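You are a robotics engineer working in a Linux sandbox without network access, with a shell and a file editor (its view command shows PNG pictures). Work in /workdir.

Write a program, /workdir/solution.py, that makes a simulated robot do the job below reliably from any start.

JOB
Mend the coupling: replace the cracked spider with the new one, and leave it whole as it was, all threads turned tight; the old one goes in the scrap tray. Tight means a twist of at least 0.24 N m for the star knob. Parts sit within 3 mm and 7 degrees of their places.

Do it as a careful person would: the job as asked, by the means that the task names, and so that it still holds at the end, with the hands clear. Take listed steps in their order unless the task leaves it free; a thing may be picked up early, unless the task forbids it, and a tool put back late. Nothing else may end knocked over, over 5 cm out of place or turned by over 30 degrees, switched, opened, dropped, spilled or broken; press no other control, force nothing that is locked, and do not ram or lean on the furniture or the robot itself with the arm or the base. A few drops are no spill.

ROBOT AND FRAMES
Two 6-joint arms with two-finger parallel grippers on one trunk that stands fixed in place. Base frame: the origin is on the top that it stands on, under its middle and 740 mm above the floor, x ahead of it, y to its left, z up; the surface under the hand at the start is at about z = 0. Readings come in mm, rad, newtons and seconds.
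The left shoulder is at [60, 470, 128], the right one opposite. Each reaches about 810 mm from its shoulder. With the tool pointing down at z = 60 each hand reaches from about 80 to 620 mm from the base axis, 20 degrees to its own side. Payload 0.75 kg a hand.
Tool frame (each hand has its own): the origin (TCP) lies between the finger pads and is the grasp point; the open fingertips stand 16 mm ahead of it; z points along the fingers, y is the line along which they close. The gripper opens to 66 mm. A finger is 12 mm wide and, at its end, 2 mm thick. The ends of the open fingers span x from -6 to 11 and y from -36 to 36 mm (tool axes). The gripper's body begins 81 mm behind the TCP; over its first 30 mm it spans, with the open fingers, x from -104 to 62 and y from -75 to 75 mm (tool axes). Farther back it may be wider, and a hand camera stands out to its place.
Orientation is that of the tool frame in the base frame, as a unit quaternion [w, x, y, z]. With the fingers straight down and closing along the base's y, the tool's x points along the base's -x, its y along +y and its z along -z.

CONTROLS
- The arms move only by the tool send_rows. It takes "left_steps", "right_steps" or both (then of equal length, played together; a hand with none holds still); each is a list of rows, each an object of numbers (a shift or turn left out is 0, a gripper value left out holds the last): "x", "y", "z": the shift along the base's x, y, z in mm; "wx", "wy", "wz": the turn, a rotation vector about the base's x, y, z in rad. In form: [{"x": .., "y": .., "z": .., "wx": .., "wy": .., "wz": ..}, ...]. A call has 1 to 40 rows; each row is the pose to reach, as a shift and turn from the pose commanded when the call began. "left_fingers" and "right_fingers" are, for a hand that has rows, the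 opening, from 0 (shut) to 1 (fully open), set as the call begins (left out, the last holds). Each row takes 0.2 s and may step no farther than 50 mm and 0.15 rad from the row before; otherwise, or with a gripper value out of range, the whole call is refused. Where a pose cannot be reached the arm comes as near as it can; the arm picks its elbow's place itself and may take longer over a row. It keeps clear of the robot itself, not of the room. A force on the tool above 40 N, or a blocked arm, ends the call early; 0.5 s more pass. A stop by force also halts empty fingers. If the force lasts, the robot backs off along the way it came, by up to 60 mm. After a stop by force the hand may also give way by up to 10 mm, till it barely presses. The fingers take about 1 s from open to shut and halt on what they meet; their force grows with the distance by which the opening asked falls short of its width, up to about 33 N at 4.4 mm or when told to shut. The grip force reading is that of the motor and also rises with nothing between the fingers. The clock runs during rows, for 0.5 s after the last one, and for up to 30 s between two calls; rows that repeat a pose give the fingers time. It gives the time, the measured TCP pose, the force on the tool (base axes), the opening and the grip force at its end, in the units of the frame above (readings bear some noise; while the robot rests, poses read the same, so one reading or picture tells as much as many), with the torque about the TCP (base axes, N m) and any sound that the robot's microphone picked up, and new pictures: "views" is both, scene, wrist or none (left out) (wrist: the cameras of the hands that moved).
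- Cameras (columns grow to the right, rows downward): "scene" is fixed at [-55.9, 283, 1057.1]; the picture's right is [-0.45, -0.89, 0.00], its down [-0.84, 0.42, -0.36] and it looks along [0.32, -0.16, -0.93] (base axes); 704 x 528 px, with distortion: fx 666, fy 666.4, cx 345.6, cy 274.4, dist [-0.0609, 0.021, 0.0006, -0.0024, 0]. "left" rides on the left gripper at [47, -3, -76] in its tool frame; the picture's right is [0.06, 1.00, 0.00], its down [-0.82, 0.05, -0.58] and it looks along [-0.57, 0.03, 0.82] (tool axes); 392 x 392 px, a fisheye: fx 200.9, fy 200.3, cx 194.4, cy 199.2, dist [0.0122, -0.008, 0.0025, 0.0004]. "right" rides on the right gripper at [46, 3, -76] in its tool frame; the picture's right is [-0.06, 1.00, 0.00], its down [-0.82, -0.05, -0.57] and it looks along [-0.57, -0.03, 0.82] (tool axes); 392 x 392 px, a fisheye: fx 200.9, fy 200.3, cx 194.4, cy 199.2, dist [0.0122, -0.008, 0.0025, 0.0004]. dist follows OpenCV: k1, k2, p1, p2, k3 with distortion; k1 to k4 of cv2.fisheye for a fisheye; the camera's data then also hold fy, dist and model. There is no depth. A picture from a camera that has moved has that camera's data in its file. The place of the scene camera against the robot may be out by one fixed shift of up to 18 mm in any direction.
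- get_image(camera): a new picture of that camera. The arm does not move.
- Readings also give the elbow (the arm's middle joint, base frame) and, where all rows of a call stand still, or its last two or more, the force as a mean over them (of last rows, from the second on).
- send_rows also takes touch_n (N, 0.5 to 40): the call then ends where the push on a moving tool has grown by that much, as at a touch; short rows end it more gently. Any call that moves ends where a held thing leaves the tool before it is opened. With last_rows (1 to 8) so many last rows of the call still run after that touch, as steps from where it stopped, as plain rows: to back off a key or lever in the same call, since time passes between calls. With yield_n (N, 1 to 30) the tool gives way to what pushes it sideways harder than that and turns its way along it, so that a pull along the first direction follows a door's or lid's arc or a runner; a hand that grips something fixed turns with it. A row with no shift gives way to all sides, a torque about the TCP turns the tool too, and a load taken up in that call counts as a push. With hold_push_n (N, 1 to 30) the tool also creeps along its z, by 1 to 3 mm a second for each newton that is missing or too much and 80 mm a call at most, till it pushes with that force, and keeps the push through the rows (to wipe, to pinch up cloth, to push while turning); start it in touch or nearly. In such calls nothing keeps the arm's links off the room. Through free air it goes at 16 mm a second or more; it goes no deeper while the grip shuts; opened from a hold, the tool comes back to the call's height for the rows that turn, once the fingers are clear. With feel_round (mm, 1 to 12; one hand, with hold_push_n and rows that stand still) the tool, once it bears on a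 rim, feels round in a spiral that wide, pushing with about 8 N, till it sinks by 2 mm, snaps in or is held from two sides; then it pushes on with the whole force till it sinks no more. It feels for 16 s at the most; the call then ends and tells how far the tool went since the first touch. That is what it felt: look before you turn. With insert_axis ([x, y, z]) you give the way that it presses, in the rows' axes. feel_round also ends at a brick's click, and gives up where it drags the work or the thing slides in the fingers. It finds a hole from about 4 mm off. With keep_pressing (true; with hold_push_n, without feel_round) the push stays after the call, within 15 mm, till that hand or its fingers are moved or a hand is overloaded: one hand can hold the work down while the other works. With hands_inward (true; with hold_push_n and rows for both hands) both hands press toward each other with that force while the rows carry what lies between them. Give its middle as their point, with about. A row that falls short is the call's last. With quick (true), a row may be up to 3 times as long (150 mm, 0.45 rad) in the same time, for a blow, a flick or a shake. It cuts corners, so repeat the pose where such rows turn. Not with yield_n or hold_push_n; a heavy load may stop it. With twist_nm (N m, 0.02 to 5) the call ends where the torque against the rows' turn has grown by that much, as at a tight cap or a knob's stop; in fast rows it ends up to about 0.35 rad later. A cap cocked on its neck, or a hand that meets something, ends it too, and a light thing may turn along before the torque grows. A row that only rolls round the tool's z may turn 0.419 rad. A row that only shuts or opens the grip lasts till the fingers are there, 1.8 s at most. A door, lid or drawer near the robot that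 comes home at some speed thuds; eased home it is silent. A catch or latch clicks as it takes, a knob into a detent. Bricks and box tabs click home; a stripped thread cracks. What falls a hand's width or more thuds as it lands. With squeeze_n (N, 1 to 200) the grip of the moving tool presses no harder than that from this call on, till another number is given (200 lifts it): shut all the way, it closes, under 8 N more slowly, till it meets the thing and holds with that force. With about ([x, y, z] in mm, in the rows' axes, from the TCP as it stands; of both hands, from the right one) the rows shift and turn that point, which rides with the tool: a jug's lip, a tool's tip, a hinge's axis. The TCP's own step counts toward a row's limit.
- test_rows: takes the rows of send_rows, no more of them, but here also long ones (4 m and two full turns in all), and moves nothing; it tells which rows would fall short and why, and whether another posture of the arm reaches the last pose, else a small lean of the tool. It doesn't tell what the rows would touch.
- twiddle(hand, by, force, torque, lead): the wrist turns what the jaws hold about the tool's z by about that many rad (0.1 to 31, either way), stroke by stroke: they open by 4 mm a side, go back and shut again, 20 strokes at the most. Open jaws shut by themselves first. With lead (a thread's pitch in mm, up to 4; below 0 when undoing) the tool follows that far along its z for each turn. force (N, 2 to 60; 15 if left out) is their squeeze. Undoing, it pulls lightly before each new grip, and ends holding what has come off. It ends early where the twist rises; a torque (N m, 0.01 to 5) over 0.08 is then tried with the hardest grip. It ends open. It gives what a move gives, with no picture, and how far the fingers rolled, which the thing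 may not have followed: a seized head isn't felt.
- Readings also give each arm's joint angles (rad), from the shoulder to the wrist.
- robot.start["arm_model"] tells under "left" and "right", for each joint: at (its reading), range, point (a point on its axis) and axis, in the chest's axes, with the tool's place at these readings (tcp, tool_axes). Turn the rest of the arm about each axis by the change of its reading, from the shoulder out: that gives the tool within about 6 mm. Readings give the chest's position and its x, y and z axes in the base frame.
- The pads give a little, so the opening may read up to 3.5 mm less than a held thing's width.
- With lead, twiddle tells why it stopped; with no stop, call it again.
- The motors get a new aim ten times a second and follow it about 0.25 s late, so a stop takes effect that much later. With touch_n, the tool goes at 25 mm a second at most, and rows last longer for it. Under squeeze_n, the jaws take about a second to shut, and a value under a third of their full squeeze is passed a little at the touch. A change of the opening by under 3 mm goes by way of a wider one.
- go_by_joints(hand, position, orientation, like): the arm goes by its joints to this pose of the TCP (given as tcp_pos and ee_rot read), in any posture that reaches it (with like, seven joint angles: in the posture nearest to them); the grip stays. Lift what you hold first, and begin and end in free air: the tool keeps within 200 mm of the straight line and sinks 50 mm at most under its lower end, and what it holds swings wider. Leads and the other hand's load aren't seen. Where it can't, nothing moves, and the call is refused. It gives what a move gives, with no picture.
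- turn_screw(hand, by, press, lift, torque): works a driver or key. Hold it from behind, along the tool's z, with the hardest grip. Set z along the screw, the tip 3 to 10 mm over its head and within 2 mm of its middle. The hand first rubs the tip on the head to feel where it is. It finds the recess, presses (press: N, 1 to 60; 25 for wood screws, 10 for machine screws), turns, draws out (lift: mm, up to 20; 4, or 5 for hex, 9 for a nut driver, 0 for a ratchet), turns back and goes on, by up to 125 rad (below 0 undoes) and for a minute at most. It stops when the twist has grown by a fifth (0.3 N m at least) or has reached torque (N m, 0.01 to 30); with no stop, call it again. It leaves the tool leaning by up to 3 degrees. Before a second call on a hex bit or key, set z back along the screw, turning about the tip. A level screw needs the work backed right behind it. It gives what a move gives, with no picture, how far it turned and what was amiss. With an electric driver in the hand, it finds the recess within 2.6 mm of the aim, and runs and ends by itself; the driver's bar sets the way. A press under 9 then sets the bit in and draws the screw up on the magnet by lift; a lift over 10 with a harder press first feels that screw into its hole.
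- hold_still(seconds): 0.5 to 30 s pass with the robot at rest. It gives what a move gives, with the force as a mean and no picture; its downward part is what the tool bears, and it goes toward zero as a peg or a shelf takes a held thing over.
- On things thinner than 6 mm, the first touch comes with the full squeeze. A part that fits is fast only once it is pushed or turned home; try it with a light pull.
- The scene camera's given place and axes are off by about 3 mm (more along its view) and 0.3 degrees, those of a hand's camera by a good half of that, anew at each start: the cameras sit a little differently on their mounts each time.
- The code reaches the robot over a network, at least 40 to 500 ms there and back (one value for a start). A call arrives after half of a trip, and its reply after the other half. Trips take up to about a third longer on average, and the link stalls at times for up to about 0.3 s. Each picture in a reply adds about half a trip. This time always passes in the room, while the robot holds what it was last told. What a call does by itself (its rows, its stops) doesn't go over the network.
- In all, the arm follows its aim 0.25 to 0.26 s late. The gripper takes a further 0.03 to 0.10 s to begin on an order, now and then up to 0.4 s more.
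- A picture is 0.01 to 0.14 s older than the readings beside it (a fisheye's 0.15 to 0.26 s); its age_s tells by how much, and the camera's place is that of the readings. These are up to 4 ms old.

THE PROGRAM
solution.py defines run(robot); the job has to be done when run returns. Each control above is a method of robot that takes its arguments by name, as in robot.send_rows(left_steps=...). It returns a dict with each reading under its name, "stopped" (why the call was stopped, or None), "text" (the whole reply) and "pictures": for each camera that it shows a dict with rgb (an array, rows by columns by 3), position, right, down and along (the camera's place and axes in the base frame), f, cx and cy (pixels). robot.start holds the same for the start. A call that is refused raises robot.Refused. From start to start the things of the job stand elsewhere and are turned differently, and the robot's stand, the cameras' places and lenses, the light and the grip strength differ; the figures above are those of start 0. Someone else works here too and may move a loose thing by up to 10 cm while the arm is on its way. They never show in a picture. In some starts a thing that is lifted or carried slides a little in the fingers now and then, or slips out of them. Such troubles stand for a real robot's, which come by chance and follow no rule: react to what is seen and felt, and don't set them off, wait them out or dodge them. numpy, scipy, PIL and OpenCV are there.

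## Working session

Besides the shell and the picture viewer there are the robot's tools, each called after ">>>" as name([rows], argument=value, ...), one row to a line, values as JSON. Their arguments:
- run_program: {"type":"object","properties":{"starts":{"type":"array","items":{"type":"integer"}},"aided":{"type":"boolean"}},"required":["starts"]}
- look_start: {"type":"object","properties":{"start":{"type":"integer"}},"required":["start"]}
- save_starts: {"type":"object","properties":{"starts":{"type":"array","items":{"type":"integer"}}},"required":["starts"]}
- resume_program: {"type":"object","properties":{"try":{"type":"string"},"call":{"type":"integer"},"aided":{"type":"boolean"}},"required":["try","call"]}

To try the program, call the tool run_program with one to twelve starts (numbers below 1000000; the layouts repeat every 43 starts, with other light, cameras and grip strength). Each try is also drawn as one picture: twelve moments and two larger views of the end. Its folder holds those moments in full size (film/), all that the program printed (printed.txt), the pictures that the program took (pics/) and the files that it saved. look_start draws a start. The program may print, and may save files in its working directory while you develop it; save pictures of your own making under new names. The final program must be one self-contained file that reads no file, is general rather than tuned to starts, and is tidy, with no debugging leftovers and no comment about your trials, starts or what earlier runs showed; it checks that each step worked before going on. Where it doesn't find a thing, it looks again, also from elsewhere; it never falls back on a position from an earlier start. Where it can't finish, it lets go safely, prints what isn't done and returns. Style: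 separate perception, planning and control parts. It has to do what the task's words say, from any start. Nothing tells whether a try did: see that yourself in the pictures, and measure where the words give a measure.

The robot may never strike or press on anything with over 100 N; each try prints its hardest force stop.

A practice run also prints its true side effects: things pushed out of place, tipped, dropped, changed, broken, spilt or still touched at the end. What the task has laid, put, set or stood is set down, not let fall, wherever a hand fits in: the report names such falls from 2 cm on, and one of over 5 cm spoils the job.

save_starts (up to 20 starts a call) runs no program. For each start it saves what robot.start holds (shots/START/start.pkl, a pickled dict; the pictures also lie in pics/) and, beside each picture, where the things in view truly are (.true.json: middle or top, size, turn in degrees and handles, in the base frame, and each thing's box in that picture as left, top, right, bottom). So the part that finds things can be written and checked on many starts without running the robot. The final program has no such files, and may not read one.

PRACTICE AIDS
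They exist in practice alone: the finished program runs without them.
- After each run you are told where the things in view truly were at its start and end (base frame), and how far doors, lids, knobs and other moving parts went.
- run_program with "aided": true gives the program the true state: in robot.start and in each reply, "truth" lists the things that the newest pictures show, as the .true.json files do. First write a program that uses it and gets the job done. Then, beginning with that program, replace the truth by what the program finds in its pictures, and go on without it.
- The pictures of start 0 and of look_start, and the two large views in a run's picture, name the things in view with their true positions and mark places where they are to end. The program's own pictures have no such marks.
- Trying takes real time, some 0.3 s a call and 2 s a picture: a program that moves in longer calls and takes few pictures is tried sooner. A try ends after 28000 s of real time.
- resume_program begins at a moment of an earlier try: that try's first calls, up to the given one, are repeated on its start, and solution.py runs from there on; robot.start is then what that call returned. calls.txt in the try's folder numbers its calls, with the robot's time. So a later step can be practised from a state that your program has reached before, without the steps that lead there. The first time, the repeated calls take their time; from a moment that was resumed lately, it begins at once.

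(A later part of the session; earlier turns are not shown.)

```bash
cd /workdir && sed -n 290,764p runs/026_start148/trace.txt | grep -v "register" | cut -c1-190
```

```text
[190]    TRUTH bearing bridge (451.0, -72.0, 11.0) 121.0 0 [5.0, 18.0]
[191]    TRUTH bearing bridge (451.0, -71.0, 6.0) 121.0 0 [0.0, 12.0]
[193] match bridge 207 0.91 [454.77 -80.24  -0.12] 120.33 0.54
[193] STEP take off the upper hub 210.2 431.5
[193] route [453.82 -79.04  67.79] [298.68  -6.94 159.  ] 23 189.99 0.0
[195] match upper hub 64 0.74 [298.47  -7.07  77.37] -90.63 0.84
[196] settle [-1.27  1.74  5.74] [ 0.89 -0.08  0.02] [0. 0. 0. 0. 0. 0.] [-1.7 -4.4  0.2]
[197] settle [-0.17 -0.91  0.12] [-0.09  0.24  0.03] [ 1.23 -8.55 -2.21  5.56 -2.26  0.77] [-0.6 -0.1  1.5]
[198] settle [ 1.22 -0.    2.37] [ 0.08 -0.08 -0.14] [ 0.49 -8.95 -1.62  6.88 -0.84 -0.11] [2.7 2.6 3.6]
[199] settle [0.52 0.3  1.95] [ 0.15 -0.    0.02] [-0.06 -8.76 -4.32  6.68  1.1   0.23] [1.8 3.8 3.8]
[200] match upper hub 77 0.68 [299.12  -6.69  77.23] -90.62 0.76
[201]   sink [298.21  -7.6  124.67] [-0.88 -0.7  -0.16] [1.6 2.7 3.3]
[202]   sink [298.69  -6.01 119.49] [-0.4   0.88  1.66] [-0.2 -0.5  3.5]
[203]   sink [298.28  -6.33 114.78] [-0.81  0.57  0.55] [1.3 1.7 2.6]
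[204] match upper hub 68 0.48 [298.8   -6.66  77.05] -90.62 0.76
[204] at grip [ 0.42 -0.55 -0.37] [-0.04  0.3  -0.29]
[205] clasp upper hub 51.2 [-3.  -5.3  1.1]
[206]    TRUTH upper hub (295.0, 2.0, 138.0) -90.0 0 [100.0, 175.0]
[206] lifted upper hub [-0.44  1.64 -0.4 ] [ -7.1 -11.5  -5.7]
[207] grip upper hub 59 69 0.6 [ 0.68 -0.   36.83] [ 0.52 -0.31] -179.78
[207] spot upper hub 0 2.0 [ 244. -238.] 62.38 8.61
[207] route [298.29  -4.69 137.58] [ 244.33 -237.02   81.83] 15 158.71 0.0
[208]    TRUTH upper hub (244.0, -232.0, 78.0) -119.0 1 [40.0, 115.0]
[209]    TRUTH upper hub (243.0, -232.0, 78.0) -119.0 1 [40.0, 115.0]
[209] grip upper hub 63 63 0.53 [ 0.74 -0.01 36.8 ] [ 0.41 -0.27] -179.78
[210]    TRUTH upper hub (241.0, -234.0, 41.0) -119.0 1 [3.0, 78.0]
[210] settle [1.69 2.65 3.97] [ 0.9  -0.32 -0.48] [0. 0. 0. 0. 0. 0.] [0.7 0.2 1.9]
[211]    TRUTH upper hub (242.0, -233.0, 43.0) -120.0 0 [5.0, 80.0]
[211] settle [1.07 1.63 2.06] [-0.01  0.07  0.19] [-2.3  -8.14 -4.7   6.35 -1.4   1.24] [ 0.  -0.1  1.3]
[212]    TRUTH upper hub (242.0, -233.0, 40.0) -119.0 1 [2.0, 77.0]
[212]   sink [ 242.77 -239.47   38.82] [-1.57 -2.43 -1.97] [-2.9 -3.2  0.7]
[213]    TRUTH upper hub (242.0, -232.0, 37.0) -119.0 1 [0.0, 75.0]
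[213]   sink [ 243.31 -238.21   36.71] [-1.03 -1.17 -1.08] [-0.2 -1.8  2. ]
[214]    TRUTH upper hub (243.0, -231.0, 37.0) -119.0 1 [0.0, 75.0]
[214]   sink [ 243.86 -237.27   36.52] [-0.48 -0.23  1.73] [-1.5 -3.3 13.2]
[215]    TRUTH upper hub (243.0, -231.0, 38.0) -120.0 1 [0.0, 75.0]
[216]    TRUTH upper hub (243.0, -231.0, 37.0) -120.0 0 [0.0, 74.0]
[218] match upper hub 65 0.78 [ 243.45 -238.52    0.27] -120.05 0.47
[218] STEP put the cracked spider in the scrap tray 210.2 480.1
[218] route [ 246.3  -233.04   86.05] [298.68  -6.94 165.  ] 14 165.0 0.0
[220] match cracked spider 98 0.88 [298.53  -6.32  74.49] -90.62 2.38
[220] route [301.66  -6.93 165.86] [298.83  -6.38 139.48] 3 165.86 0.0
[222] match cracked spider 107 0.84 [298.66  -6.35  74.5 ] -90.43 1.94
[223] settle [-0.2   1.34  9.64] [ 1.13 -0.07  0.19] [0. 0. 0. 0. 0. 0.] [3.4 3.5 3. ]
[224] settle [-0.31 -0.09 -0.68] [-0.16  0.07 -0.01] [ -1.37 -12.79  -6.43   7.25   3.3   -4.72] [2.  4.6 2.8]
[225] match cracked spider 121 0.81 [298.89  -6.51  74.55] -90.43 1.33
[226]   sink [298.44  -6.83 107.84] [-0.6  -0.22  3.29] [1.6 1.4 3.6]
[227]   sink [298.81  -6.14 101.31] [-0.23  0.46  3.77] [0.9 0.7 3.9]
[228]   sink [298.7   -6.45  98.5 ] [-0.34  0.16  3.96] [1.  1.9 3.5]
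[229] match cracked spider 122 0.76 [298.84  -6.2   74.34] -90.56 1.38
[229] at grip [ 0.15 -0.08 -3.65] [ 0.22  0.19 -0.22]
[230] settle [-1.04  0.15 -2.52] [-0.21  0.13 -0.14] [ -1.12 -11.92  -6.93   7.11   4.3   -4.31] [0.7 0.7 3.2]
[231] settle [1.26 0.42 0.67] [0.18 0.05 0.08] [ -0.33 -10.43  -5.71   7.27   3.37  -2.53] [-4.7 -8.5  0.1]
[232] settle [-0.13 -0.39 -1.05] [-0.15  0.21  0.17] [-1.11 -9.88 -7.33  7.95  3.82 -3.79] [0.4 0.4 3.1]
[233] match cracked spider 126 0.8 [298.99  -6.13  74.31] -90.53 1.23
[233] at grip [-0.   -0.34 -0.95] [-0.01  0.36  0.13]
[234] clasp cracked spider 54.2 [-2.  -5.   1.9]
[235]    TRUTH cracked spider (295.0, 1.0, 107.0) -90.0 0 [99.0, 115.0]
[235] lifted cracked spider [0.08 0.52 0.14] [ 0.5  1.4 -5.2]
[236]    TRUTH cracked spider (295.0, 1.0, 108.0) -90.0 0 [100.0, 116.0]
[236] grip cracked spider 172 174 0.87 [ 0.02  0.02 20.58] [ 2.01 -0.39] -179.98
[236] drop 1.75 [ 395.24 -258.71] 20.0
[236] drop 1.75 [ 395.24 -258.71] 20.0
[236] route [298.88  -5.59 120.29] [ 395.92 -258.4   114.57] 16 132.53 0.0
[237]    TRUTH cracked spider (394.0, -250.0, 97.0) -164.0 3 [87.0, 106.0]
[238] grip cracked spider 194 194 0.97 [ 0.02 -0.12 20.56] [ 1.95 -0.25] 179.92
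[238] match scrap tray 109 1.0 [ 396.23 -259.68   -1.72] 85.31 0.5
[238] drop 1.8 [ 396.23 -259.68] 20.0
[238] route [ 396.75 -258.72  108.16] [ 396.96 -259.52   69.54] 4 108.16 0.0
[239]    TRUTH cracked spider (395.0, -247.0, 59.0) 177.0 1 [51.0, 68.0]
[240]    TRUTH cracked spider (394.0, -247.0, 58.0) 176.0 2 [49.0, 67.0]
[240] grip cracked spider 190 190 0.96 [ 0.03 -0.19 20.52] [ 1.9  -0.15] 179.82
[240] match scrap tray 142 0.99 [ 396.24 -259.37   -2.05] 85.2 0.86
[241]    TRUTH cracked spider (393.0, -252.0, 15.0) 176.0 2 [6.0, 24.0]
[241] settle [1.14 1.68 5.18] [ 0.76 -0.25 -0.3 ] [0. 0. 0. 0. 0. 0.] [ 1.8 -0.2  2.6]
[242]    TRUTH cracked spider (393.0, -250.0, 20.0) 176.0 2 [12.0, 29.0]
[242] settle [ 0.99 -0.26  0.16] [-0.13 -0.23 -0.14] [-2.2  -8.91 -3.94  9.35  3.53 -2.22] [ 0.5 -0.4  3.6]
[243]    TRUTH cracked spider (393.0, -251.0, 18.0) 176.0 2 [9.0, 26.0]
[243]   sink [ 395.12 -259.7    28.54] [-1.83 -0.21  0.03] [1.  1.  3.4]
[244]    TRUTH cracked spider (393.0, -251.0, 15.0) 176.0 2 [6.0, 23.0]
[244]   sink [ 395.48 -259.48   25.62] [-1.47  0.01  0.12] [0.5 1.1 3.1]
[245]    TRUTH cracked spider (393.0, -250.0, 13.0) 176.0 2 [4.0, 22.0]
[245]   sink [ 395.95 -259.13   23.63] [-1.    0.36  1.13] [-1.2 -0.2  6. ]
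[246]    TRUTH cracked spider (394.0, -250.0, 13.0) 176.0 1 [4.0, 21.0]
[246]   sink [ 396.17 -258.99   23.47] [-0.78  0.5   3.96] [-1.9 -0.2  9.6]
[248]    TRUTH cracked spider (394.0, -250.0, 12.0) 176.0 0 [4.0, 20.0]
[250] match cracked spider 142 0.84 [ 395.81 -259.33    1.93] 175.46 0.99
[250] STEP fit the new spider 210.2 537.0
[250] fetch new spider [0.34, 2.89, 2.84]
[250] hold right 2.15 0.0 [ 0.  0. 20.]
[250] route [ 398.32 -258.56   71.76] [143.01 -23.55  64.92] 19 94.67 0.0
[252] match new spider 150 0.86 [143.83 -22.63  -0.23] 2.29 0.1
[253] settle [0.05 2.11 6.68] [ 0.8   0.15 -0.01] [0. 0. 0. 0. 0. 0.] [1.6 1.9 3.6]
[254] settle [-0.08  1.85 -0.6 ] [ 0.13 -0.09  0.14] [ -1.41 -10.21  -4.93   5.32   3.59  -3.42] [1.2 2.6 3.3]
[255] settle [-0.97  0.45  1.11] [0.13 0.03 0.02] [-0.76 -8.06 -7.59  4.84  2.95 -3.7 ] [-0.6 -3.9  0.7]
[256] settle [ 0.14 -0.66 -0.78] [-0.1  -0.2   0.15] [-0.21 -8.71 -7.73  5.16  3.07 -3.38] [0.3 1.5 2.7]
[257] match new spider 174 0.85 [143.78 -22.66  -0.59] 2.14 0.14
[258]   sink [143.84 -22.67  30.25] [0.08 0.   0.84] [0.2 1.5 3.4]
[259]   sink [143.85 -22.79  23.63] [ 0.08 -0.12  1.22] [0.1 1.5 3.3]
[260]   sink [143.88 -22.38  19.85] [0.11 0.29 0.44] [0.  1.7 3.3]
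[261] match new spider 190 0.84 [144.24 -22.45  -0.33] 2.25 0.54
[261] at grip [ 0.15 -0.13 -0.19] [-0.03  0.17  0.07]
[262] clasp new spider 54.1 [ 0.3 -2.   4.7]
[263]    TRUTH new spider (142.0, -17.0, 28.0) -177.0 0 [20.0, 36.0]
[263] lifted new spider [ 0.3   1.11 -0.01] [ 0.7  1.5 -5.4]
[264]    TRUTH new spider (142.0, -17.0, 29.0) -177.0 0 [20.0, 37.0]
[264] grip new spider 181 193 0.96 [-0.49 -0.32 20.15] [ 1.   -0.15] -0.0
[264] route [143.97 -21.12  39.93] [298.31  -7.07 137.16] 19 137.16 0.0
[265]    TRUTH new spider (293.0, 0.0, 125.0) -90.0 1 [116.0, 133.0]
[266]    TRUTH new spider (294.0, 0.0, 125.0) -90.0 1 [116.0, 133.0]
[266] grip new spider 196 196 0.97 [-0.45 -0.02 20.13] [ 1.14 -0.23] -0.08
[267]    TRUTH new spider (295.0, -2.0, 97.0) -90.0 2 [87.0, 106.0]
[267] settle [0.23 1.88 4.4 ] [0.79 0.04 0.  ] [0. 0. 0. 0. 0. 0.] [0.3 0.1 7.9]
[268]    TRUTH new spider (296.0, 0.0, 98.0) -90.0 2 [89.0, 107.0]
[268] settle [-0.95  0.01  2.75] [0.15 0.03 0.  ] [-1.24 -3.59 -6.91  6.27 -0.12 -1.65] [2.4 3.4 3.6]
[269]    TRUTH new spider (295.0, 1.0, 100.0) -90.0 2 [91.0, 109.0]
[269] settle [-0.05 -0.81  1.14] [-0.02 -0.13  0.11] [-0.81 -5.72 -7.29  7.05  1.4  -1.19] [0.9 0.6 2.6]
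[270]    TRUTH new spider (295.0, 0.0, 97.0) -90.0 2 [88.0, 106.0]
[270] settle [ 0.35 -0.11  4.26] [ 0.31 -0.13 -0.01] [-0.74 -7.   -6.2   6.37  1.41 -1.63] [-1.7 -3.5 -0.5]
[271]    TRUTH new spider (296.0, 1.0, 102.0) -90.0 2 [93.0, 110.0]
[271] settle [-0.25 -0.91 -0.43] [ 0.06 -0.05  0.13] [-1.01 -8.86 -7.23  6.52  2.58 -1.82] [1.5 2.4 3.5]
[272] settle [0.45 0.09 4.05] [ 0.31  0.03 -0.  ] [ -1.09 -10.43  -4.04   6.42   0.59  -2.66] [3.2 5.3 2.1]
[273] grip new spider 179 179 0.89 [-0.44  0.02 20.1 ] [ 1.2  -0.23] -0.06
[273] over seat [0.47 0.29 4.14] [ 0.29  0.09 -0.04]
[274]   sink [298.15  -7.25 108.76] [-0.47 -0.29 -1.35] [-1.9 -5.2 -0.5]
[275]    TRUTH new spider (295.0, 0.0, 94.0) -90.0 2 [85.0, 102.0]
[275]   sink [298.14  -7.05 105.55] [-0.48 -0.09 -1.56] [3.2 4.8 3.6]
[276]    TRUTH new spider (295.0, 0.0, 92.0) -90.0 2 [83.0, 101.0]
[276]   sink [298.24  -6.65 103.64] [-0.38  0.31 -0.46] [2.5 3.1 3.3]
[277]    TRUTH new spider (295.0, 1.0, 91.0) -90.0 2 [82.0, 100.0]
[277]   sink [298.53  -6.34 102.85] [-0.09  0.61  1.75] [2.2 1.5 4.1]
[277] offered new spider 7.75 0.0 -0.01
[278]    TRUTH new spider (295.0, 0.0, 88.0) -89.0 2 [79.0, 97.0]
[279]    TRUTH new spider (295.0, 0.0, 86.0) -89.0 2 [77.0, 95.0]
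[279]   sink [298.53  -6.96  98.24] [-0.09  0.    0.14] [2.3 4.1 5.5]
[279] offered new spider 3.14 2.0 -0.1
[281]   sink [298.63  -6.68  97.6 ] [0.01 0.28 2.5 ] [1.5 4.8 8.3]
[281] offered new spider 2.5 4.0 -0.42
[282]    TRUTH new spider (295.0, 0.0, 85.0) -89.0 2 [77.0, 94.0]
[283]    TRUTH new spider (295.0, 0.0, 83.0) -89.0 0 [75.0, 91.0]
[285] match new spider 111 0.84 [298.88  -7.35  75.52] -90.07 0.5
[285] seated new spider [ 0.2  -0.41  0.52]
[285] STEP fit the upper hub 210.2 601.2
[285] fetch upper hub [0.01, 9.17, 2.51]
[285] hold right 59.95 0.0 [ 0.  0. 37.]
[285] route [298.44  -5.12 141.54] [ 243.51 -238.4    82.27] 14 148.25 0.0
[287] match upper hub 66 0.76 [ 243.88 -238.26    0.08] -120.05 0.33
[288] settle [-0.19  1.61  4.28] [ 1.01 -0.01 -0.63] [0. 0. 0. 0. 0. 0.] [0.  0.1 3. ]
[289] settle [0.65 0.01 1.16] [-0.1  -0.13 -0.05] [ -3.18 -12.41  -0.25  12.19   0.39  -0.33] [ 0.1 -0.6  2.2]
[290] match upper hub 82 0.67 [ 244.22 -238.     -0.34] -120.05 0.18
[290] match upper hub 81 0.66 [ 244.27 -237.94   -0.34] -120.05 0.21
[290] match upper hub 10 0.45 [ 342.09 -290.35   -1.05] -120.05 0.12
[291]   sink [ 243.39 -238.12   48.09] [-0.78 -0.13  0.83] [-0.4  0.7  4. ]
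[292]   sink [ 243.17 -238.92   40.  ] [-1.   -0.93 -0.26] [2.1 1.6 3.5]
[293]   sink [ 243.65 -238.45   36.4 ] [-0.52 -0.46 -0.26] [0.9 0.4 3.9]
[294] match upper hub 94 0.6 [ 244.07 -237.72   -0.72] -120.05 0.26
[294] match upper hub 97 0.62 [ 244.09 -237.69   -0.76] -120.05 0.22
[294] match upper hub 7 0.13 [ 306.32 -107.27   -2.02] -120.05 0.24
[294] at grip [0.43 0.75 0.16] [-0.08  0.16 -0.03]
[295] clasp upper hub 51.3 [-0.3 -1.3  4.2]
[296]    TRUTH upper hub (243.0, -230.0, 60.0) -119.0 0 [22.0, 97.0]
[296] lifted upper hub [-0.06  0.6   2.7 ] [ 1.4  1.7 -8.2]
[297] grip upper hub 34 61 0.52 [ 0.84 -0.03 33.45] [3.8  0.42] -179.93
[297] route [ 243.45 -238.08   58.45] [298.92  -3.89 152.32] 15 158.58 0.0
[298]    TRUTH upper hub (295.0, 4.0, 147.0) -93.0 4 [108.0, 186.0]
[299] grip upper hub 33 76 0.63 [ 2.71 -0.02 34.64] [1.37 0.45] -179.86
[300]    TRUTH upper hub (293.0, 5.0, 128.0) -93.0 3 [89.0, 166.0]
[300] settle [2.03 0.31 0.26] [ 0.45  0.14 -0.23] [0. 0. 0. 0. 0. 0.] [-4.1 -8.8  4.9]
[301]    TRUTH upper hub (295.0, 6.0, 127.0) -93.0 6 [87.0, 167.0]
[301] settle [-0.08 -0.45  1.19] [-0.27  0.2  -0.36] [-4.79  0.15 -0.98  5.15 -4.26 -1.32] [ 2.2  8.4 14.8]
[302]    TRUTH new spider (295.0, 0.0, 85.0) -90.0 4 [74.0, 95.0]
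[302]    TRUTH upper hub (297.0, 5.0, 129.0) -94.0 4 [90.0, 169.0]
[302] settle [-2.16  0.62 -1.35] [-0.18 -0.19  0.27] [-5.1   1.65 -5.35  5.67  1.04  1.5 ] [-3.2 -7.7  7.2]
[303]    TRUTH new spider (295.0, 0.0, 83.0) -91.0 0 [75.0, 91.0]
[303]    TRUTH upper hub (295.0, 3.0, 125.0) -93.0 5 [86.0, 164.0]
[303] settle [0.12 1.78 2.7 ] [ 0.4  -0.12 -0.67] [-3.34  1.38 -3.55  4.35 -0.13  1.77] [-1.9 -2.7  6.4]
[304]    TRUTH upper hub (296.0, 5.0, 127.0) -93.0 5 [87.0, 166.0]
[304] settle [-0.76  0.6   1.36] [ 0.23 -0.28 -0.31] [-3.14  1.53 -6.58  4.93  0.37  5.54] [ 1.9  3.7 10.7]
[305]    TRUTH upper hub (296.0, 4.0, 126.0) -93.0 5 [87.0, 166.0]
[305] settle [-0.17  0.95  1.7 ] [ 0.46 -0.02 -0.16] [-2.36 -0.06 -5.19  4.31 -1.33  7.83] [ -6.2 -14.2   2.8]
[306]    TRUTH upper hub (295.0, 4.0, 126.0) -93.0 5 [86.0, 165.0]
[306] grip upper hub 58 58 0.5 [ 2.89  0.   34.72] [1.34 0.35] -179.86
[306] over seat [-0.25  1.13  2.03] [ 0.6  -0.05 -0.41]
[307]    TRUTH upper hub (295.0, 5.0, 125.0) -93.0 7 [85.0, 165.0]
[307] settle [-0.16  0.94  3.33] [ 0.22 -0.04 -0.44] [-2.42 -1.12 -5.03  5.35 -2.64  8.54] [ 4.1  5.4 11.8]
[308]    TRUTH new spider (295.0, 0.0, 83.0) -91.0 1 [75.0, 92.0]
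[308]    TRUTH upper hub (295.0, 5.0, 125.0) -94.0 7 [85.0, 166.0]
[308] settle [-0.06  0.63  2.44] [ 0.36 -0.19  0.31] [-2.17 -1.27 -9.79  6.02  0.33 12.44] [1.6 0.8 6.5]
[309]    TRUTH upper hub (295.0, 5.0, 126.0) -94.0 7 [85.0, 166.0]
[309] settle [-0.15  0.43  2.27] [ 0.29 -0.28  0.15] [ -1.94  -2.5  -10.1    5.96  -0.2   11.  ] [1.6 1.6 6.9]
[310] settle [-0.05  0.23  2.07] [ 0.29 -0.28  0.17] [-1.53 -3.98 -9.83  5.37 -0.99 10.56] [-0.3 -2.4  4.4]
[311]    TRUTH upper hub (295.0, 6.0, 126.0) -94.0 7 [86.0, 166.0]
[311] settle [-0.05 -0.09  1.98] [ 0.44  0.05 -0.  ] [-1.22 -5.64 -9.02  4.77 -2.1   9.92] [ -7.5 -15.8  -0.7]
[312]    TRUTH upper hub (296.0, 6.0, 126.0) -94.0 8 [86.0, 166.0]
[312] settle [-0.15 -0.37  2.06] [ 0.05 -0.2  -0.02] [-1.7  -7.72 -7.3   6.06 -3.64  9.36] [ -5.5 -11.    1.3]
[313] grip upper hub 52 64 0.53 [ 5.34  0.22 33.58] [-1.24 -0.13] -179.87
[313] over seat [-0.27  0.73  1.14] [ 2.75 -0.51 -0.13]
[314]    TRUTH upper hub (295.0, 7.0, 126.0) -94.0 9 [85.0, 166.0]
[314] settle [-0.12  0.36  1.23] [ 0.39 -0.09 -0.54] [-1.43 -9.02 -7.11  5.28 -3.26  9.74] [-0.6 -2.5  6.3]
[315]    TRUTH upper hub (294.0, 9.0, 127.0) -95.0 9 [86.0, 167.0]
[315] settle [ 1.   -2.    0.04] [-0.15  0.06  0.91] [ -1.49 -11.69  -4.25   6.07  -6.82  13.69] [1.9 2.8 8. ]
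[316]    TRUTH upper hub (295.0, 9.0, 127.0) -95.0 9 [86.0, 167.0]
[316] settle [-0.41 -1.78  0.5 ] [-0.3   0.22  0.41] [ -2.51 -12.38  -3.1    6.01  -6.01   7.96] [3.1 5.3 8.6]
[317]    TRUTH upper hub (295.0, 8.0, 127.0) -95.0 9 [86.0, 167.0]
[317] settle [ 0.09 -0.45  0.38] [-0.03 -0.02  0.34] [ -2.9  -12.93  -2.62   6.31  -3.83   5.58] [1.9 2.4 6.9]
< truncated lines 206-208 >
...[86.0, 167.0]
[319] settle [0.18 0.58 0.5 ] [-0.26 -0.1   0.23] [ -3.3  -12.84  -3.46   6.34  -1.58   4.01] [-3.7 -7.4  1.9]
[320] grip upper hub 33 60 0.46 [ 5.62  0.24 34.65] [-1.4  -0.22] -179.67
[320] over seat [0.32 0.63 1.51] [ 0.01 -0.12  0.33]
[321]   sink [298.49  -2.2  128.67] [-0.32 -0.03  1.9 ] [2.4 4.4 9.4]
[322]    TRUTH upper hub (295.0, 9.0, 126.0) -94.0 11 [85.0, 168.0]
[322]   sink [298.87  -0.57 127.69] [0.06 1.6  3.92] [ 6.1  8.9 13.7]
[322] offered upper hub 15.87 0.0 0.04
[323]    TRUTH upper hub (295.0, 10.0, 126.0) -93.0 11 [85.0, 168.0]
[323] offered upper hub 16.04 2.0 -0.01
[324]    TRUTH upper hub (295.0, 10.0, 126.0) -91.0 12 [85.0, 168.0]
[324] offered upper hub 16.13 4.0 -0.02
[325]    TRUTH upper hub (295.0, 10.0, 126.0) -95.0 12 [85.0, 168.0]
[325] offered upper hub 16.03 -2.0 0.15
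[326]    TRUTH upper hub (294.0, 10.0, 126.0) -97.0 12 [85.0, 168.0]
[326] offered upper hub 16.04 -4.0 0.17
[327]    TRUTH upper hub (294.0, 10.0, 126.0) -99.0 12 [85.0, 168.0]
[327] offered upper hub 16.25 -6.0 0.15
[328]    TRUTH upper hub (294.0, 10.0, 126.0) -100.0 12 [85.0, 168.0]
[328] offered upper hub 16.12 -8.0 0.31
[329]    TRUTH upper hub (293.0, 12.0, 126.0) -89.0 12 [84.0, 168.0]
[329] offered upper hub 16.03 6.0 -0.06
[330]    TRUTH upper hub (293.0, 12.0, 126.0) -87.0 12 [84.0, 168.0]
[330] offered upper hub 16.04 8.0 -0.15
[331]    TRUTH upper hub (295.0, 11.0, 126.0) -94.0 12 [84.0, 168.0]
[331] offered upper hub 16.14 0.0 0.05
[332]    TRUTH upper hub (294.0, 19.0, 121.0) -95.0 29 [76.0, 167.0]
[332] offered upper hub 11.7 0.0 0.2
[334]    TRUTH upper hub (294.0, 21.0, 121.0) -95.0 31 [75.0, 167.0]
[334] route [297.95   7.8  123.46] [298.81  -2.18 153.77] 3 153.77 0.0
[335]    TRUTH new spider (295.0, 0.0, 83.0) -90.0 0 [75.0, 91.0]
[335]    TRUTH upper hub (294.0, 17.0, 133.0) -97.0 30 [87.0, 178.0]
[336]    TRUTH upper hub (296.0, 12.0, 143.0) -97.0 29 [97.0, 188.0]
[337]    TRUTH upper hub (296.0, 11.0, 143.0) -97.0 30 [98.0, 189.0]
[337] grip upper hub 14 46 0.37 [ 7.44  0.6  36.47] [-5.46 -1.11] -179.77
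[338]    TRUTH upper hub (295.0, 11.0, 134.0) -97.0 24 [89.0, 180.0]
[338] settle [-0.11 -0.98 -3.99] [-0.49  0.17 -0.01] [ -2.81 -11.04  -7.17   5.2    1.33   3.52] [-1.9 -2.7  4.8]
[339]    TRUTH upper hub (298.0, 10.0, 135.0) -98.0 24 [89.0, 180.0]
[339] settle [-2.72 -0.01 -4.59] [-0.49  0.15  0.57] [-2.89 -8.94 -4.99  4.56  1.07  3.54] [1.2 0.5 9.2]
[340]    TRUTH new spider (295.0, 0.0, 83.0) -90.0 1 [75.0, 91.0]
[340]    TRUTH upper hub (296.0, 10.0, 134.0) -97.0 24 [89.0, 180.0]
[340] settle [-1.32 -0.06 -4.04] [-0.32  0.5   0.01] [-1.37 -7.8  -2.48  4.17  0.19  2.02] [ 3.5  5.2 14.3]
[341]    TRUTH new spider (295.0, 1.0, 83.0) -90.0 0 [75.0, 91.0]
[341]    TRUTH upper hub (295.0, 10.0, 134.0) -97.0 24 [89.0, 180.0]
[341] settle [ 0.48 -0.21 -3.84] [-0.26  0.25  0.16] [-1.28 -6.06 -1.46  5.65  0.14  1.97] [ 1.   0.5 11.8]
[342]    TRUTH upper hub (294.0, 9.0, 134.0) -97.0 25 [89.0, 180.0]
[342] settle [ 0.97  0.44 -4.17] [-0.15  0.02 -0.16] [-1.81 -4.08 -1.03  6.26 -0.3   0.5 ] [ -5.  -10.3   6.2]
[343]    TRUTH upper hub (294.0, 10.0, 134.0) -97.0 24 [89.0, 180.0]
[343] settle [ 1.18  0.13 -4.08] [-0.24  0.1  -0.17] [-2.05 -2.09 -0.28  5.96 -2.31  0.95] [-2.9 -5.8  7.8]
[344] grip upper hub 41 85 0.56 [13.3   0.86 33.33] [-20.84  -1.2 ] -179.38
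[344] over seat [ 1.42 -3.53 -5.21] [15.69  0.14  0.49]
[345]    TRUTH upper hub (298.0, 7.0, 131.0) -96.0 9 [90.0, 172.0]
[345] settle [-2.82 -1.06  0.41] [-0.13  0.02  0.15] [-2.55  0.14 -0.07  5.81 -3.46  1.26] [2.5 2.2 9.2]
[346]    TRUTH upper hub (297.0, 6.0, 131.0) -96.0 8 [90.0, 171.0]
[346] settle [-1.81 -0.48  0.38] [-0.22  0.1   0.14] [-0.73 -2.93  3.84  5.09 -3.54  2.12] [0.2 1.  8.3]
[347]    TRUTH upper hub (293.0, 5.0, 127.0) -96.0 9 [86.0, 167.0]
[347] settle [1.88 1.08 4.27] [ 0.5  -0.11  0.02] [ 0.08 -3.57  4.17  4.65 -2.05  2.69] [1.  2.7 5.7]
[348]    TRUTH upper hub (293.0, 5.0, 126.0) -95.0 9 [86.0, 167.0]
[348] settle [1.6  1.43 4.64] [ 0.45 -0.14 -0.32] [-0.96 -4.03  1.18  5.83 -0.81  1.53] [-1.8 -1.3  2.6]
[349]    TRUTH upper hub (294.0, 5.0, 128.0) -96.0 9 [88.0, 169.0]
[349] settle [0.77 0.42 2.72] [ 0.28 -0.17 -0.15] [-1.36 -4.63 -2.04  5.84  0.28  3.21] [0.7 0.8 3.1]
[350]    TRUTH upper hub (294.0, 5.0, 127.0) -95.0 9 [86.0, 167.0]
[350] settle [1.4  0.92 4.54] [ 0.36 -0.25 -0.18] [-1.55 -5.59 -2.96  5.65  0.3   3.9 ] [1.5 2.6 1.5]
[351]    TRUTH upper hub (294.0, 5.0, 126.0) -95.0 9 [86.0, 167.0]
[351] grip upper hub 47 47 0.3 [13.25  0.84 33.28] [-20.82  -1.18] -179.38
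[351] over seat [1.72 1.28 4.72] [ 0.37 -0.06 -0.18]
[352]    TRUTH new spider (295.0, 0.0, 84.0) -90.0 3 [75.0, 93.0]
[352]    TRUTH upper hub (296.0, 6.0, 131.0) -96.0 8 [90.0, 172.0]
[352] settle [-0.43 -0.27  0.12] [-0.04  0.1   0.19] [-1.84 -6.57 -5.61  5.1   1.41  5.03] [0.8 0.7 2.6]
[353]    TRUTH new spider (295.0, 0.0, 84.0) -90.0 4 [75.0, 94.0]
[353] settle [-0.54 -0.22  0.11] [ 0.08 -0.12  0.08] [-2.04 -6.64 -5.76  6.1   2.79  3.3 ] [-0.1 -0.8  3.8]
[354] settle [-1.82 -0.13  0.15] [-0.09  0.19  0.13] [-1.74 -7.48 -4.47  5.96  1.71  2.89] [-3.4 -3.8  1.4]
[355] settle [-1.23  0.18  0.38] [0.08 0.03 0.11] [-1.11 -7.94 -4.    6.51  2.64  2.98] [4.4 5.4 5.7]
[356]    TRUTH upper hub (294.0, 5.0, 129.0) -95.0 9 [88.0, 170.0]
[356] settle [1.24 0.84 2.05] [ 0.4  -0.07 -0.16] [-0.59 -8.57 -3.28  6.96  2.36  2.75] [0.7 2.6 1.8]
[357] settle [-0.6   0.29  0.33] [-0.25 -0.15  0.14] [-1.2  -8.89 -4.34  7.87  1.78  2.61] [4.6 6.4 7.1]
[358] grip upper hub 48 48 0.31 [13.22  0.83 33.25] [-20.82  -1.15] -179.38
[358] over seat [-0.62  0.07  0.32] [-0.2   0.11  0.11]
[359]   sink [299.01  -6.7  130.52] [0.22 0.01 2.73] [-3.6 -5.8  1.6]
[360]    TRUTH upper hub (296.0, 7.0, 131.0) -96.0 8 [90.0, 171.0]
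[360]   sink [298.9   -6.49 130.32] [0.11 0.22 5.53] [-2.2 -5.3  6.6]
[360] offered upper hub 17.53 0.0 -0.07
[361]    TRUTH upper hub (294.0, 8.0, 127.0) -94.0 8 [87.0, 167.0]
[362]   sink [297.62  -4.62 126.62] [-1.17  2.09  4.82] [ 3.   2.1 10.8]
[362] offered upper hub 13.82 2.0 0.04
[363]    TRUTH upper hub (294.0, 9.0, 127.0) -93.0 8 [87.0, 167.0]
[363] offered upper hub 13.93 4.0 -0.07
[364]    TRUTH upper hub (295.0, 9.0, 127.0) -97.0 7 [87.0, 167.0]
[364] offered upper hub 13.61 -2.0 0.14
[365]    TRUTH upper hub (295.0, 9.0, 127.0) -98.0 8 [87.0, 168.0]
[365] offered upper hub 13.92 -4.0 0.09
[366]    TRUTH upper hub (295.0, 9.0, 127.0) -100.0 8 [86.0, 168.0]
[366] offered upper hub 14.07 -6.0 -0.04
[367]    TRUTH upper hub (295.0, 9.0, 127.0) -102.0 8 [86.0, 169.0]
[367] offered upper hub 14.17 -8.0 -0.02
[368]    TRUTH upper hub (291.0, 10.0, 127.0) -91.0 8 [87.0, 168.0]
[368] offered upper hub 14.31 6.0 -0.17
[369]    TRUTH upper hub (291.0, 10.0, 127.0) -90.0 8 [86.0, 168.0]
[369] offered upper hub 14.44 8.0 -0.28
[370]    TRUTH upper hub (293.0, 9.0, 127.0) -95.0 8 [87.0, 167.0]
[370] offered upper hub 13.99 0.0 -0.02
[371]    TRUTH upper hub (293.0, 17.0, 125.0) -97.0 17 [82.0, 168.0]
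[371] offered upper hub 11.83 0.0 -0.07
[373]    TRUTH new spider (295.0, -1.0, 84.0) -90.0 3 [75.0, 94.0]
[373]    TRUTH upper hub (293.0, 11.0, 128.0) -97.0 18 [84.0, 172.0]
[373] spot upper hub 0 1.81 [ 258. -196.] 58.36 6.53
[373] route [296.45  -3.35 127.74] [ 258.21 -195.85   80.79] 13 151.78 0.0
[374]    TRUTH new spider (295.0, -1.0, 90.0) -90.0 13 [76.0, 105.0]
[374]    TRUTH upper hub (263.0, -195.0, 50.0) -125.0 8 [9.0, 90.0]
[375]    TRUTH upper hub (258.0, -188.0, 67.0) -126.0 6 [27.0, 107.0]
[376] grip upper hub 17 50 0.4 [14.38  0.34 38.89] [-20.68  -0.44] -179.59
[377]    TRUTH upper hub (258.0, -187.0, 38.0) -126.0 2 [0.0, 76.0]
[377] settle [0.39 1.14 2.26] [ 0.78  0.1  -0.44] [0. 0. 0. 0. 0. 0.] [ 0.7 -0.8  6.7]
[378]    TRUTH upper hub (258.0, -185.0, 37.0) -126.0 1 [0.0, 74.0]
[378]   sink [ 256.77 -195.56   45.37] [-0.94  1.   -0.09] [-0.5 -0.7 10.3]
[379]    TRUTH upper hub (258.0, -184.0, 37.0) -126.0 0 [0.0, 74.0]
[379]   sink [ 257.38 -194.81   45.28] [-0.32  1.74  2.82] [-1.6 -2.  13.1]
[383] match upper hub 64 0.63 [ 259.23 -190.57   -0.1 ] -120.33 0.8
[383] match upper hub 67 0.66 [ 259.41 -190.29   -0.43] -120.33 0.79
[383] match upper hub 10 0.3 [ 352.62 -215.58   -0.17] -120.33 0.33
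[383] match upper hub 11 0.24 [440.61  -0.09  -2.76] -120.33 0.21
[383] MISHAP the upper hub did not go home
[385] HUNT upper hub
[387] route [ 260.27 -191.34  113.53] [ 248.12 -174.2   230.  ] 19 230.0 0.0
[390] route [ 245.63 -173.47  228.43] [ 199.79 -100.91  109.02] 9 228.43 0.0
[392] route [ 202.22 -100.91  112.25] [ 197.28 -279.33  109.02] 22 112.25 0.0
[394] route [ 198.37 -277.65  108.44] [ 365.8  -220.67  109.02] 22 109.02 0.0
[396] identify upper hub 3 136 [50, 52, 61]
[396] jaws -4 0.08 0.01
[396] lies upper hub [ 259.35 -191.01   15.78] 0.0 -4.0 rest 0.0
[396] fetch upper hub [0.83, 6.97, 2.77]
[396] hold right 176.0 0.0 [ 0.  0. 37.]
[396] route [ 363.07 -222.13  108.3 ] [ 259.35 -191.01   81.48] 7 108.3 0.0
[398] match upper hub 75 0.83 [ 260.28 -191.19   -0.33] -4.0 0.38
[399] settle [0.61 3.64 4.61] [ 0.79 -0.01 -0.43] [0. 0. 0. 0. 0. 0.] [0.1 0.8 4.2]
[400] settle [ 1.25 -0.52  1.3 ] [-0.02 -0.2   0.17] [ 0.12 -5.03 -9.36  8.54  4.25  2.5 ] [-0.1  0.1  4.3]
[401] settle [-0.65 -0.85 -0.75] [ 0.11  0.15 -0.15] [ -0.78  -6.16 -10.2    6.83   5.46   1.27] [0.4 0.9 3.3]
[402] settle [ 0.71 -0.27  0.13] [-0.   -0.31  0.07] [-1.34 -6.66 -8.57  8.06  4.35  0.78] [0.8 0.3 3.5]
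[403] match upper hub 99 0.82 [ 260.2  -191.01   -0.54] -4.0 0.14
[404]   sink [ 259.72 -190.46   48.55] [-0.45  0.51  1.49] [0.7 1.8 4. ]
[405]   sink [ 260.5  -189.55   41.08] [0.33 1.42 1.02] [1.3 0.5 4.7]
[406]   sink [ 261.   -189.21   37.37] [0.82 1.77 0.91] [0.1 0.7 3.5]
[407] match upper hub 101 0.67 [ 258.71 -190.84   -1.79] -4.0 0.4
[407] match upper hub 101 0.67 [ 258.7  -190.83   -1.8 ] -4.0 0.4
[407] match upper hub 9 0.24 [ 281.54 -103.46   -0.39] -4.0 0.02
[407] match upper hub 10 0.4 [ 83.16 -65.49  -3.43] -4.0 0.33
[407] at grip [-2.14 -1.04 -1.55] [ 0.11  0.2  -0.22]
[408] settle [-0.47 -1.64  0.71] [ 0.13  0.16 -0.13] [-1.2  -7.12 -8.16  6.51  3.4   1.34] [0.7 0.7 3.4]
[409] settle [ 0.74  0.25 -0.64] [ 0.03 -0.07 -0.12] [-2.91 -9.76 -5.63  8.5   3.57 -0.56] [1.  1.6 4.6]
[410] settle [-1.05  0.05 -0.45] [-0.09  0.05  0.1 ] [-3.18 -9.05 -5.86  8.27  2.73 -0.1 ] [ 0.5 -0.6  4.3]
[411] settle [-1.29 -0.55 -1.06] [ 0.03  0.05 -0.12] [-2.37 -8.95 -5.43  8.18  2.71  0.23] [0.6 0.9 4. ]
[412] match upper hub 102 0.66 [ 259.98 -190.99   -0.97] -4.0 0.45
[412] match upper hub 102 0.66 [ 260.01 -190.98   -0.91] -4.0 0.42
[412] match upper hub 9 0.23 [ 281.21 -103.62   -0.4 ] -4.0 0.03
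[412] at grip [ 0.13 -0.56 -0.03] [-0.04  0.3  -0.11]
[413] clasp upper hub 51.1 [ 0.5 -1.2  4.8]
[414]    TRUTH upper hub (258.0, -183.0, 57.0) -126.0 0 [20.0, 94.0]
[414] lifted upper hub [ 0.38  1.38 -0.26] [ 0.5  1.3 -8. ]
[415]    TRUTH upper hub (259.0, -182.0, 58.0) -126.0 0 [21.0, 95.0]
[415] grip upper hub 59 90 0.73 [ 0.52  0.3  36.06] [ 0.45 -0.25] -179.62
[415] route [ 259.79 -189.13   56.21] [298.83  -6.14 155.06] 16 155.06 0.0
[416]    TRUTH upper hub (294.0, 0.0, 153.0) 148.0 1 [116.0, 191.0]
[417] grip upper hub 55 71 0.6 [ 0.72  0.08 35.91] [ 1.03 -0.33] -179.63
[418]    TRUTH upper hub (295.0, 0.0, 126.0) 147.0 2 [88.0, 164.0]
[418] settle [0.51 0.38 5.68] [ 0.76  0.02 -0.01] [0. 0. 0. 0. 0. 0.] [0.6 1.1 3.4]
[419]    TRUTH new spider (295.0, -1.0, 83.0) -90.0 0 [75.0, 91.0]
[419]    TRUTH upper hub (295.0, 0.0, 126.0) 148.0 2 [88.0, 164.0]
[419] settle [0.61 0.61 5.93] [ 0.53 -0.23 -0.11] [-2.65 -7.65 -3.59  5.69  0.98 -2.46] [-0.8 -1.  -2.4]
[420]    TRUTH upper hub (296.0, 0.0, 132.0) 147.0 1 [95.0, 170.0]
[420] settle [-1.09  0.33 -0.74] [-0.05 -0.31  0.44] [ -3.   -10.28  -7.92   6.03   3.43  -1.83] [1.6 0.6 3. ]
[421]    TRUTH upper hub (296.0, 1.0, 131.0) 147.0 1 [93.0, 168.0]
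[421] settle [-0.69 -0.2   0.99] [0.11 0.   0.01] [ -1.75 -11.    -5.97   4.43   1.73  -2.95] [1.4 1.3 0.4]
[422]    TRUTH upper hub (296.0, 0.0, 128.0) 147.0 1 [91.0, 166.0]
[422] settle [-0.79  0.81  3.31] [ 0.27 -0.15  0.23] [ -1.57 -12.24  -4.78   4.73   1.25  -2.83] [1.6 1.8 2.7]
[423]    TRUTH upper hub (296.0, -1.0, 130.0) 147.0 1 [92.0, 167.0]
[423] settle [-0.7   1.73  2.12] [ 0.28 -0.31  0.16] [ -0.93 -13.26  -6.33   4.69   2.23  -3.34] [ -4.5 -10.6  -4. ]
[424] grip upper hub 66 66 0.58 [ 0.68  0.01 35.88] [ 1.05 -0.27] -179.63
[424] over seat [-0.75  1.63  2.08] [ 0.38 -0.07  0.09]
[425]    TRUTH upper hub (294.0, -1.0, 129.0) 147.0 2 [91.0, 167.0]
[425] settle [0.55 2.   2.68] [ 0.49 -0.15  0.16] [  0.18 -13.47  -8.15   3.93   2.17  -3.1 ] [-3.4 -4.2 -2.8]
[426]    TRUTH upper hub (295.0, 1.0, 131.0) 147.0 1 [93.0, 169.0]
[426] settle [ 0.27 -0.11  0.39] [ 0.   -0.16  0.01] [  0.29 -12.81 -13.39   4.62   2.85  -4.19] [ -5.8 -11.6  -3.6]
[427] grip upper hub 70 70 0.62 [ 0.71 -0.07 35.89] [ 1.03 -0.21] -179.63
[427] over seat [ 0.11 -0.16  0.5 ] [0.12 0.04 0.01]
[428]    TRUTH upper hub (295.0, 2.0, 129.0) 147.0 1 [91.0, 167.0]
[428]   sink [298.16  -4.23 128.27] [-0.32  1.36  0.4 ] [0.3 1.  1.9]
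[429]    TRUTH upper hub (295.0, 2.0, 128.0) 147.0 1 [90.0, 166.0]
[429]   sink [298.26  -4.03 127.07] [-0.22  1.56  2.2 ] [2.4 4.4 7.6]
[430]    TRUTH upper hub (295.0, 3.0, 128.0) 147.0 1 [90.0, 166.0]
[430]   sink [298.46  -3.31 126.98] [-0.02  2.28  5.11] [ 5.2  8.5 11.7]
[430] offered upper hub 14.1 0.0 0.0
[431]    TRUTH upper hub (295.0, 3.0, 128.0) 149.0 1 [90.0, 166.0]
[431] offered upper hub 14.26 2.0 -0.06
[432]    TRUTH upper hub (294.0, 4.0, 128.0) 151.0 1 [90.0, 166.0]
[432] offered upper hub 14.16 4.0 -0.05
[433]    TRUTH upper hub (295.0, 3.0, 128.0) 146.0 1 [90.0, 166.0]
[433] offered upper hub 14.16 -2.0 0.06
[434]    TRUTH upper hub (295.0, 2.0, 128.0) 144.0 1 [90.0, 166.0]
[434] offered upper hub 14.17 -4.0 0.05
[435]    TRUTH upper hub (295.0, 2.0, 128.0) 143.0 1 [90.0, 166.0]
[435] offered upper hub 14.27 -6.0 0.14
[436]    TRUTH upper hub (294.0, 3.0, 128.0) 141.0 1 [90.0, 166.0]
[436] offered upper hub 14.3 -8.0 0.24
[437]    TRUTH upper hub (292.0, 4.0, 128.0) 153.0 1 [90.0, 166.0]
[437] offered upper hub 14.35 6.0 -0.06
[438]    TRUTH upper hub (292.0, 5.0, 128.0) 155.0 1 [90.0, 166.0]
[438] offered upper hub 14.26 8.0 -0.07
[439]    TRUTH upper hub (293.0, 3.0, 128.0) 148.0 1 [90.0, 166.0]
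[439] offered upper hub 14.16 0.0 0.07
[440] EVENT send_rows 932.0 [228.8, 447.1, 285.2] [292.6, -2.0, 116.7] the right tool went since the first touch: [0.7, -1.3, -12.2] | stopped in row 3 (right hand): it sank and bears again,
[440]    TRUTH upper hub (294.0, 2.0, 116.0) 149.0 5 [76.0, 156.0]
[440] offered upper hub 2.36 0.0 0.02
[441]    TRUTH upper hub (294.0, 3.0, 116.0) 149.0 5 [76.0, 156.0]
[442]    TRUTH upper hub (295.0, 0.0, 114.0) 149.0 0 [77.0, 151.0]
[444] match upper hub 57 0.68 [298.32  -6.84  77.19] -90.63 0.56
[444] seated upper hub [-0.36  0.1   0.19]
[444] STEP fit the bridge 210.2 937.9
```

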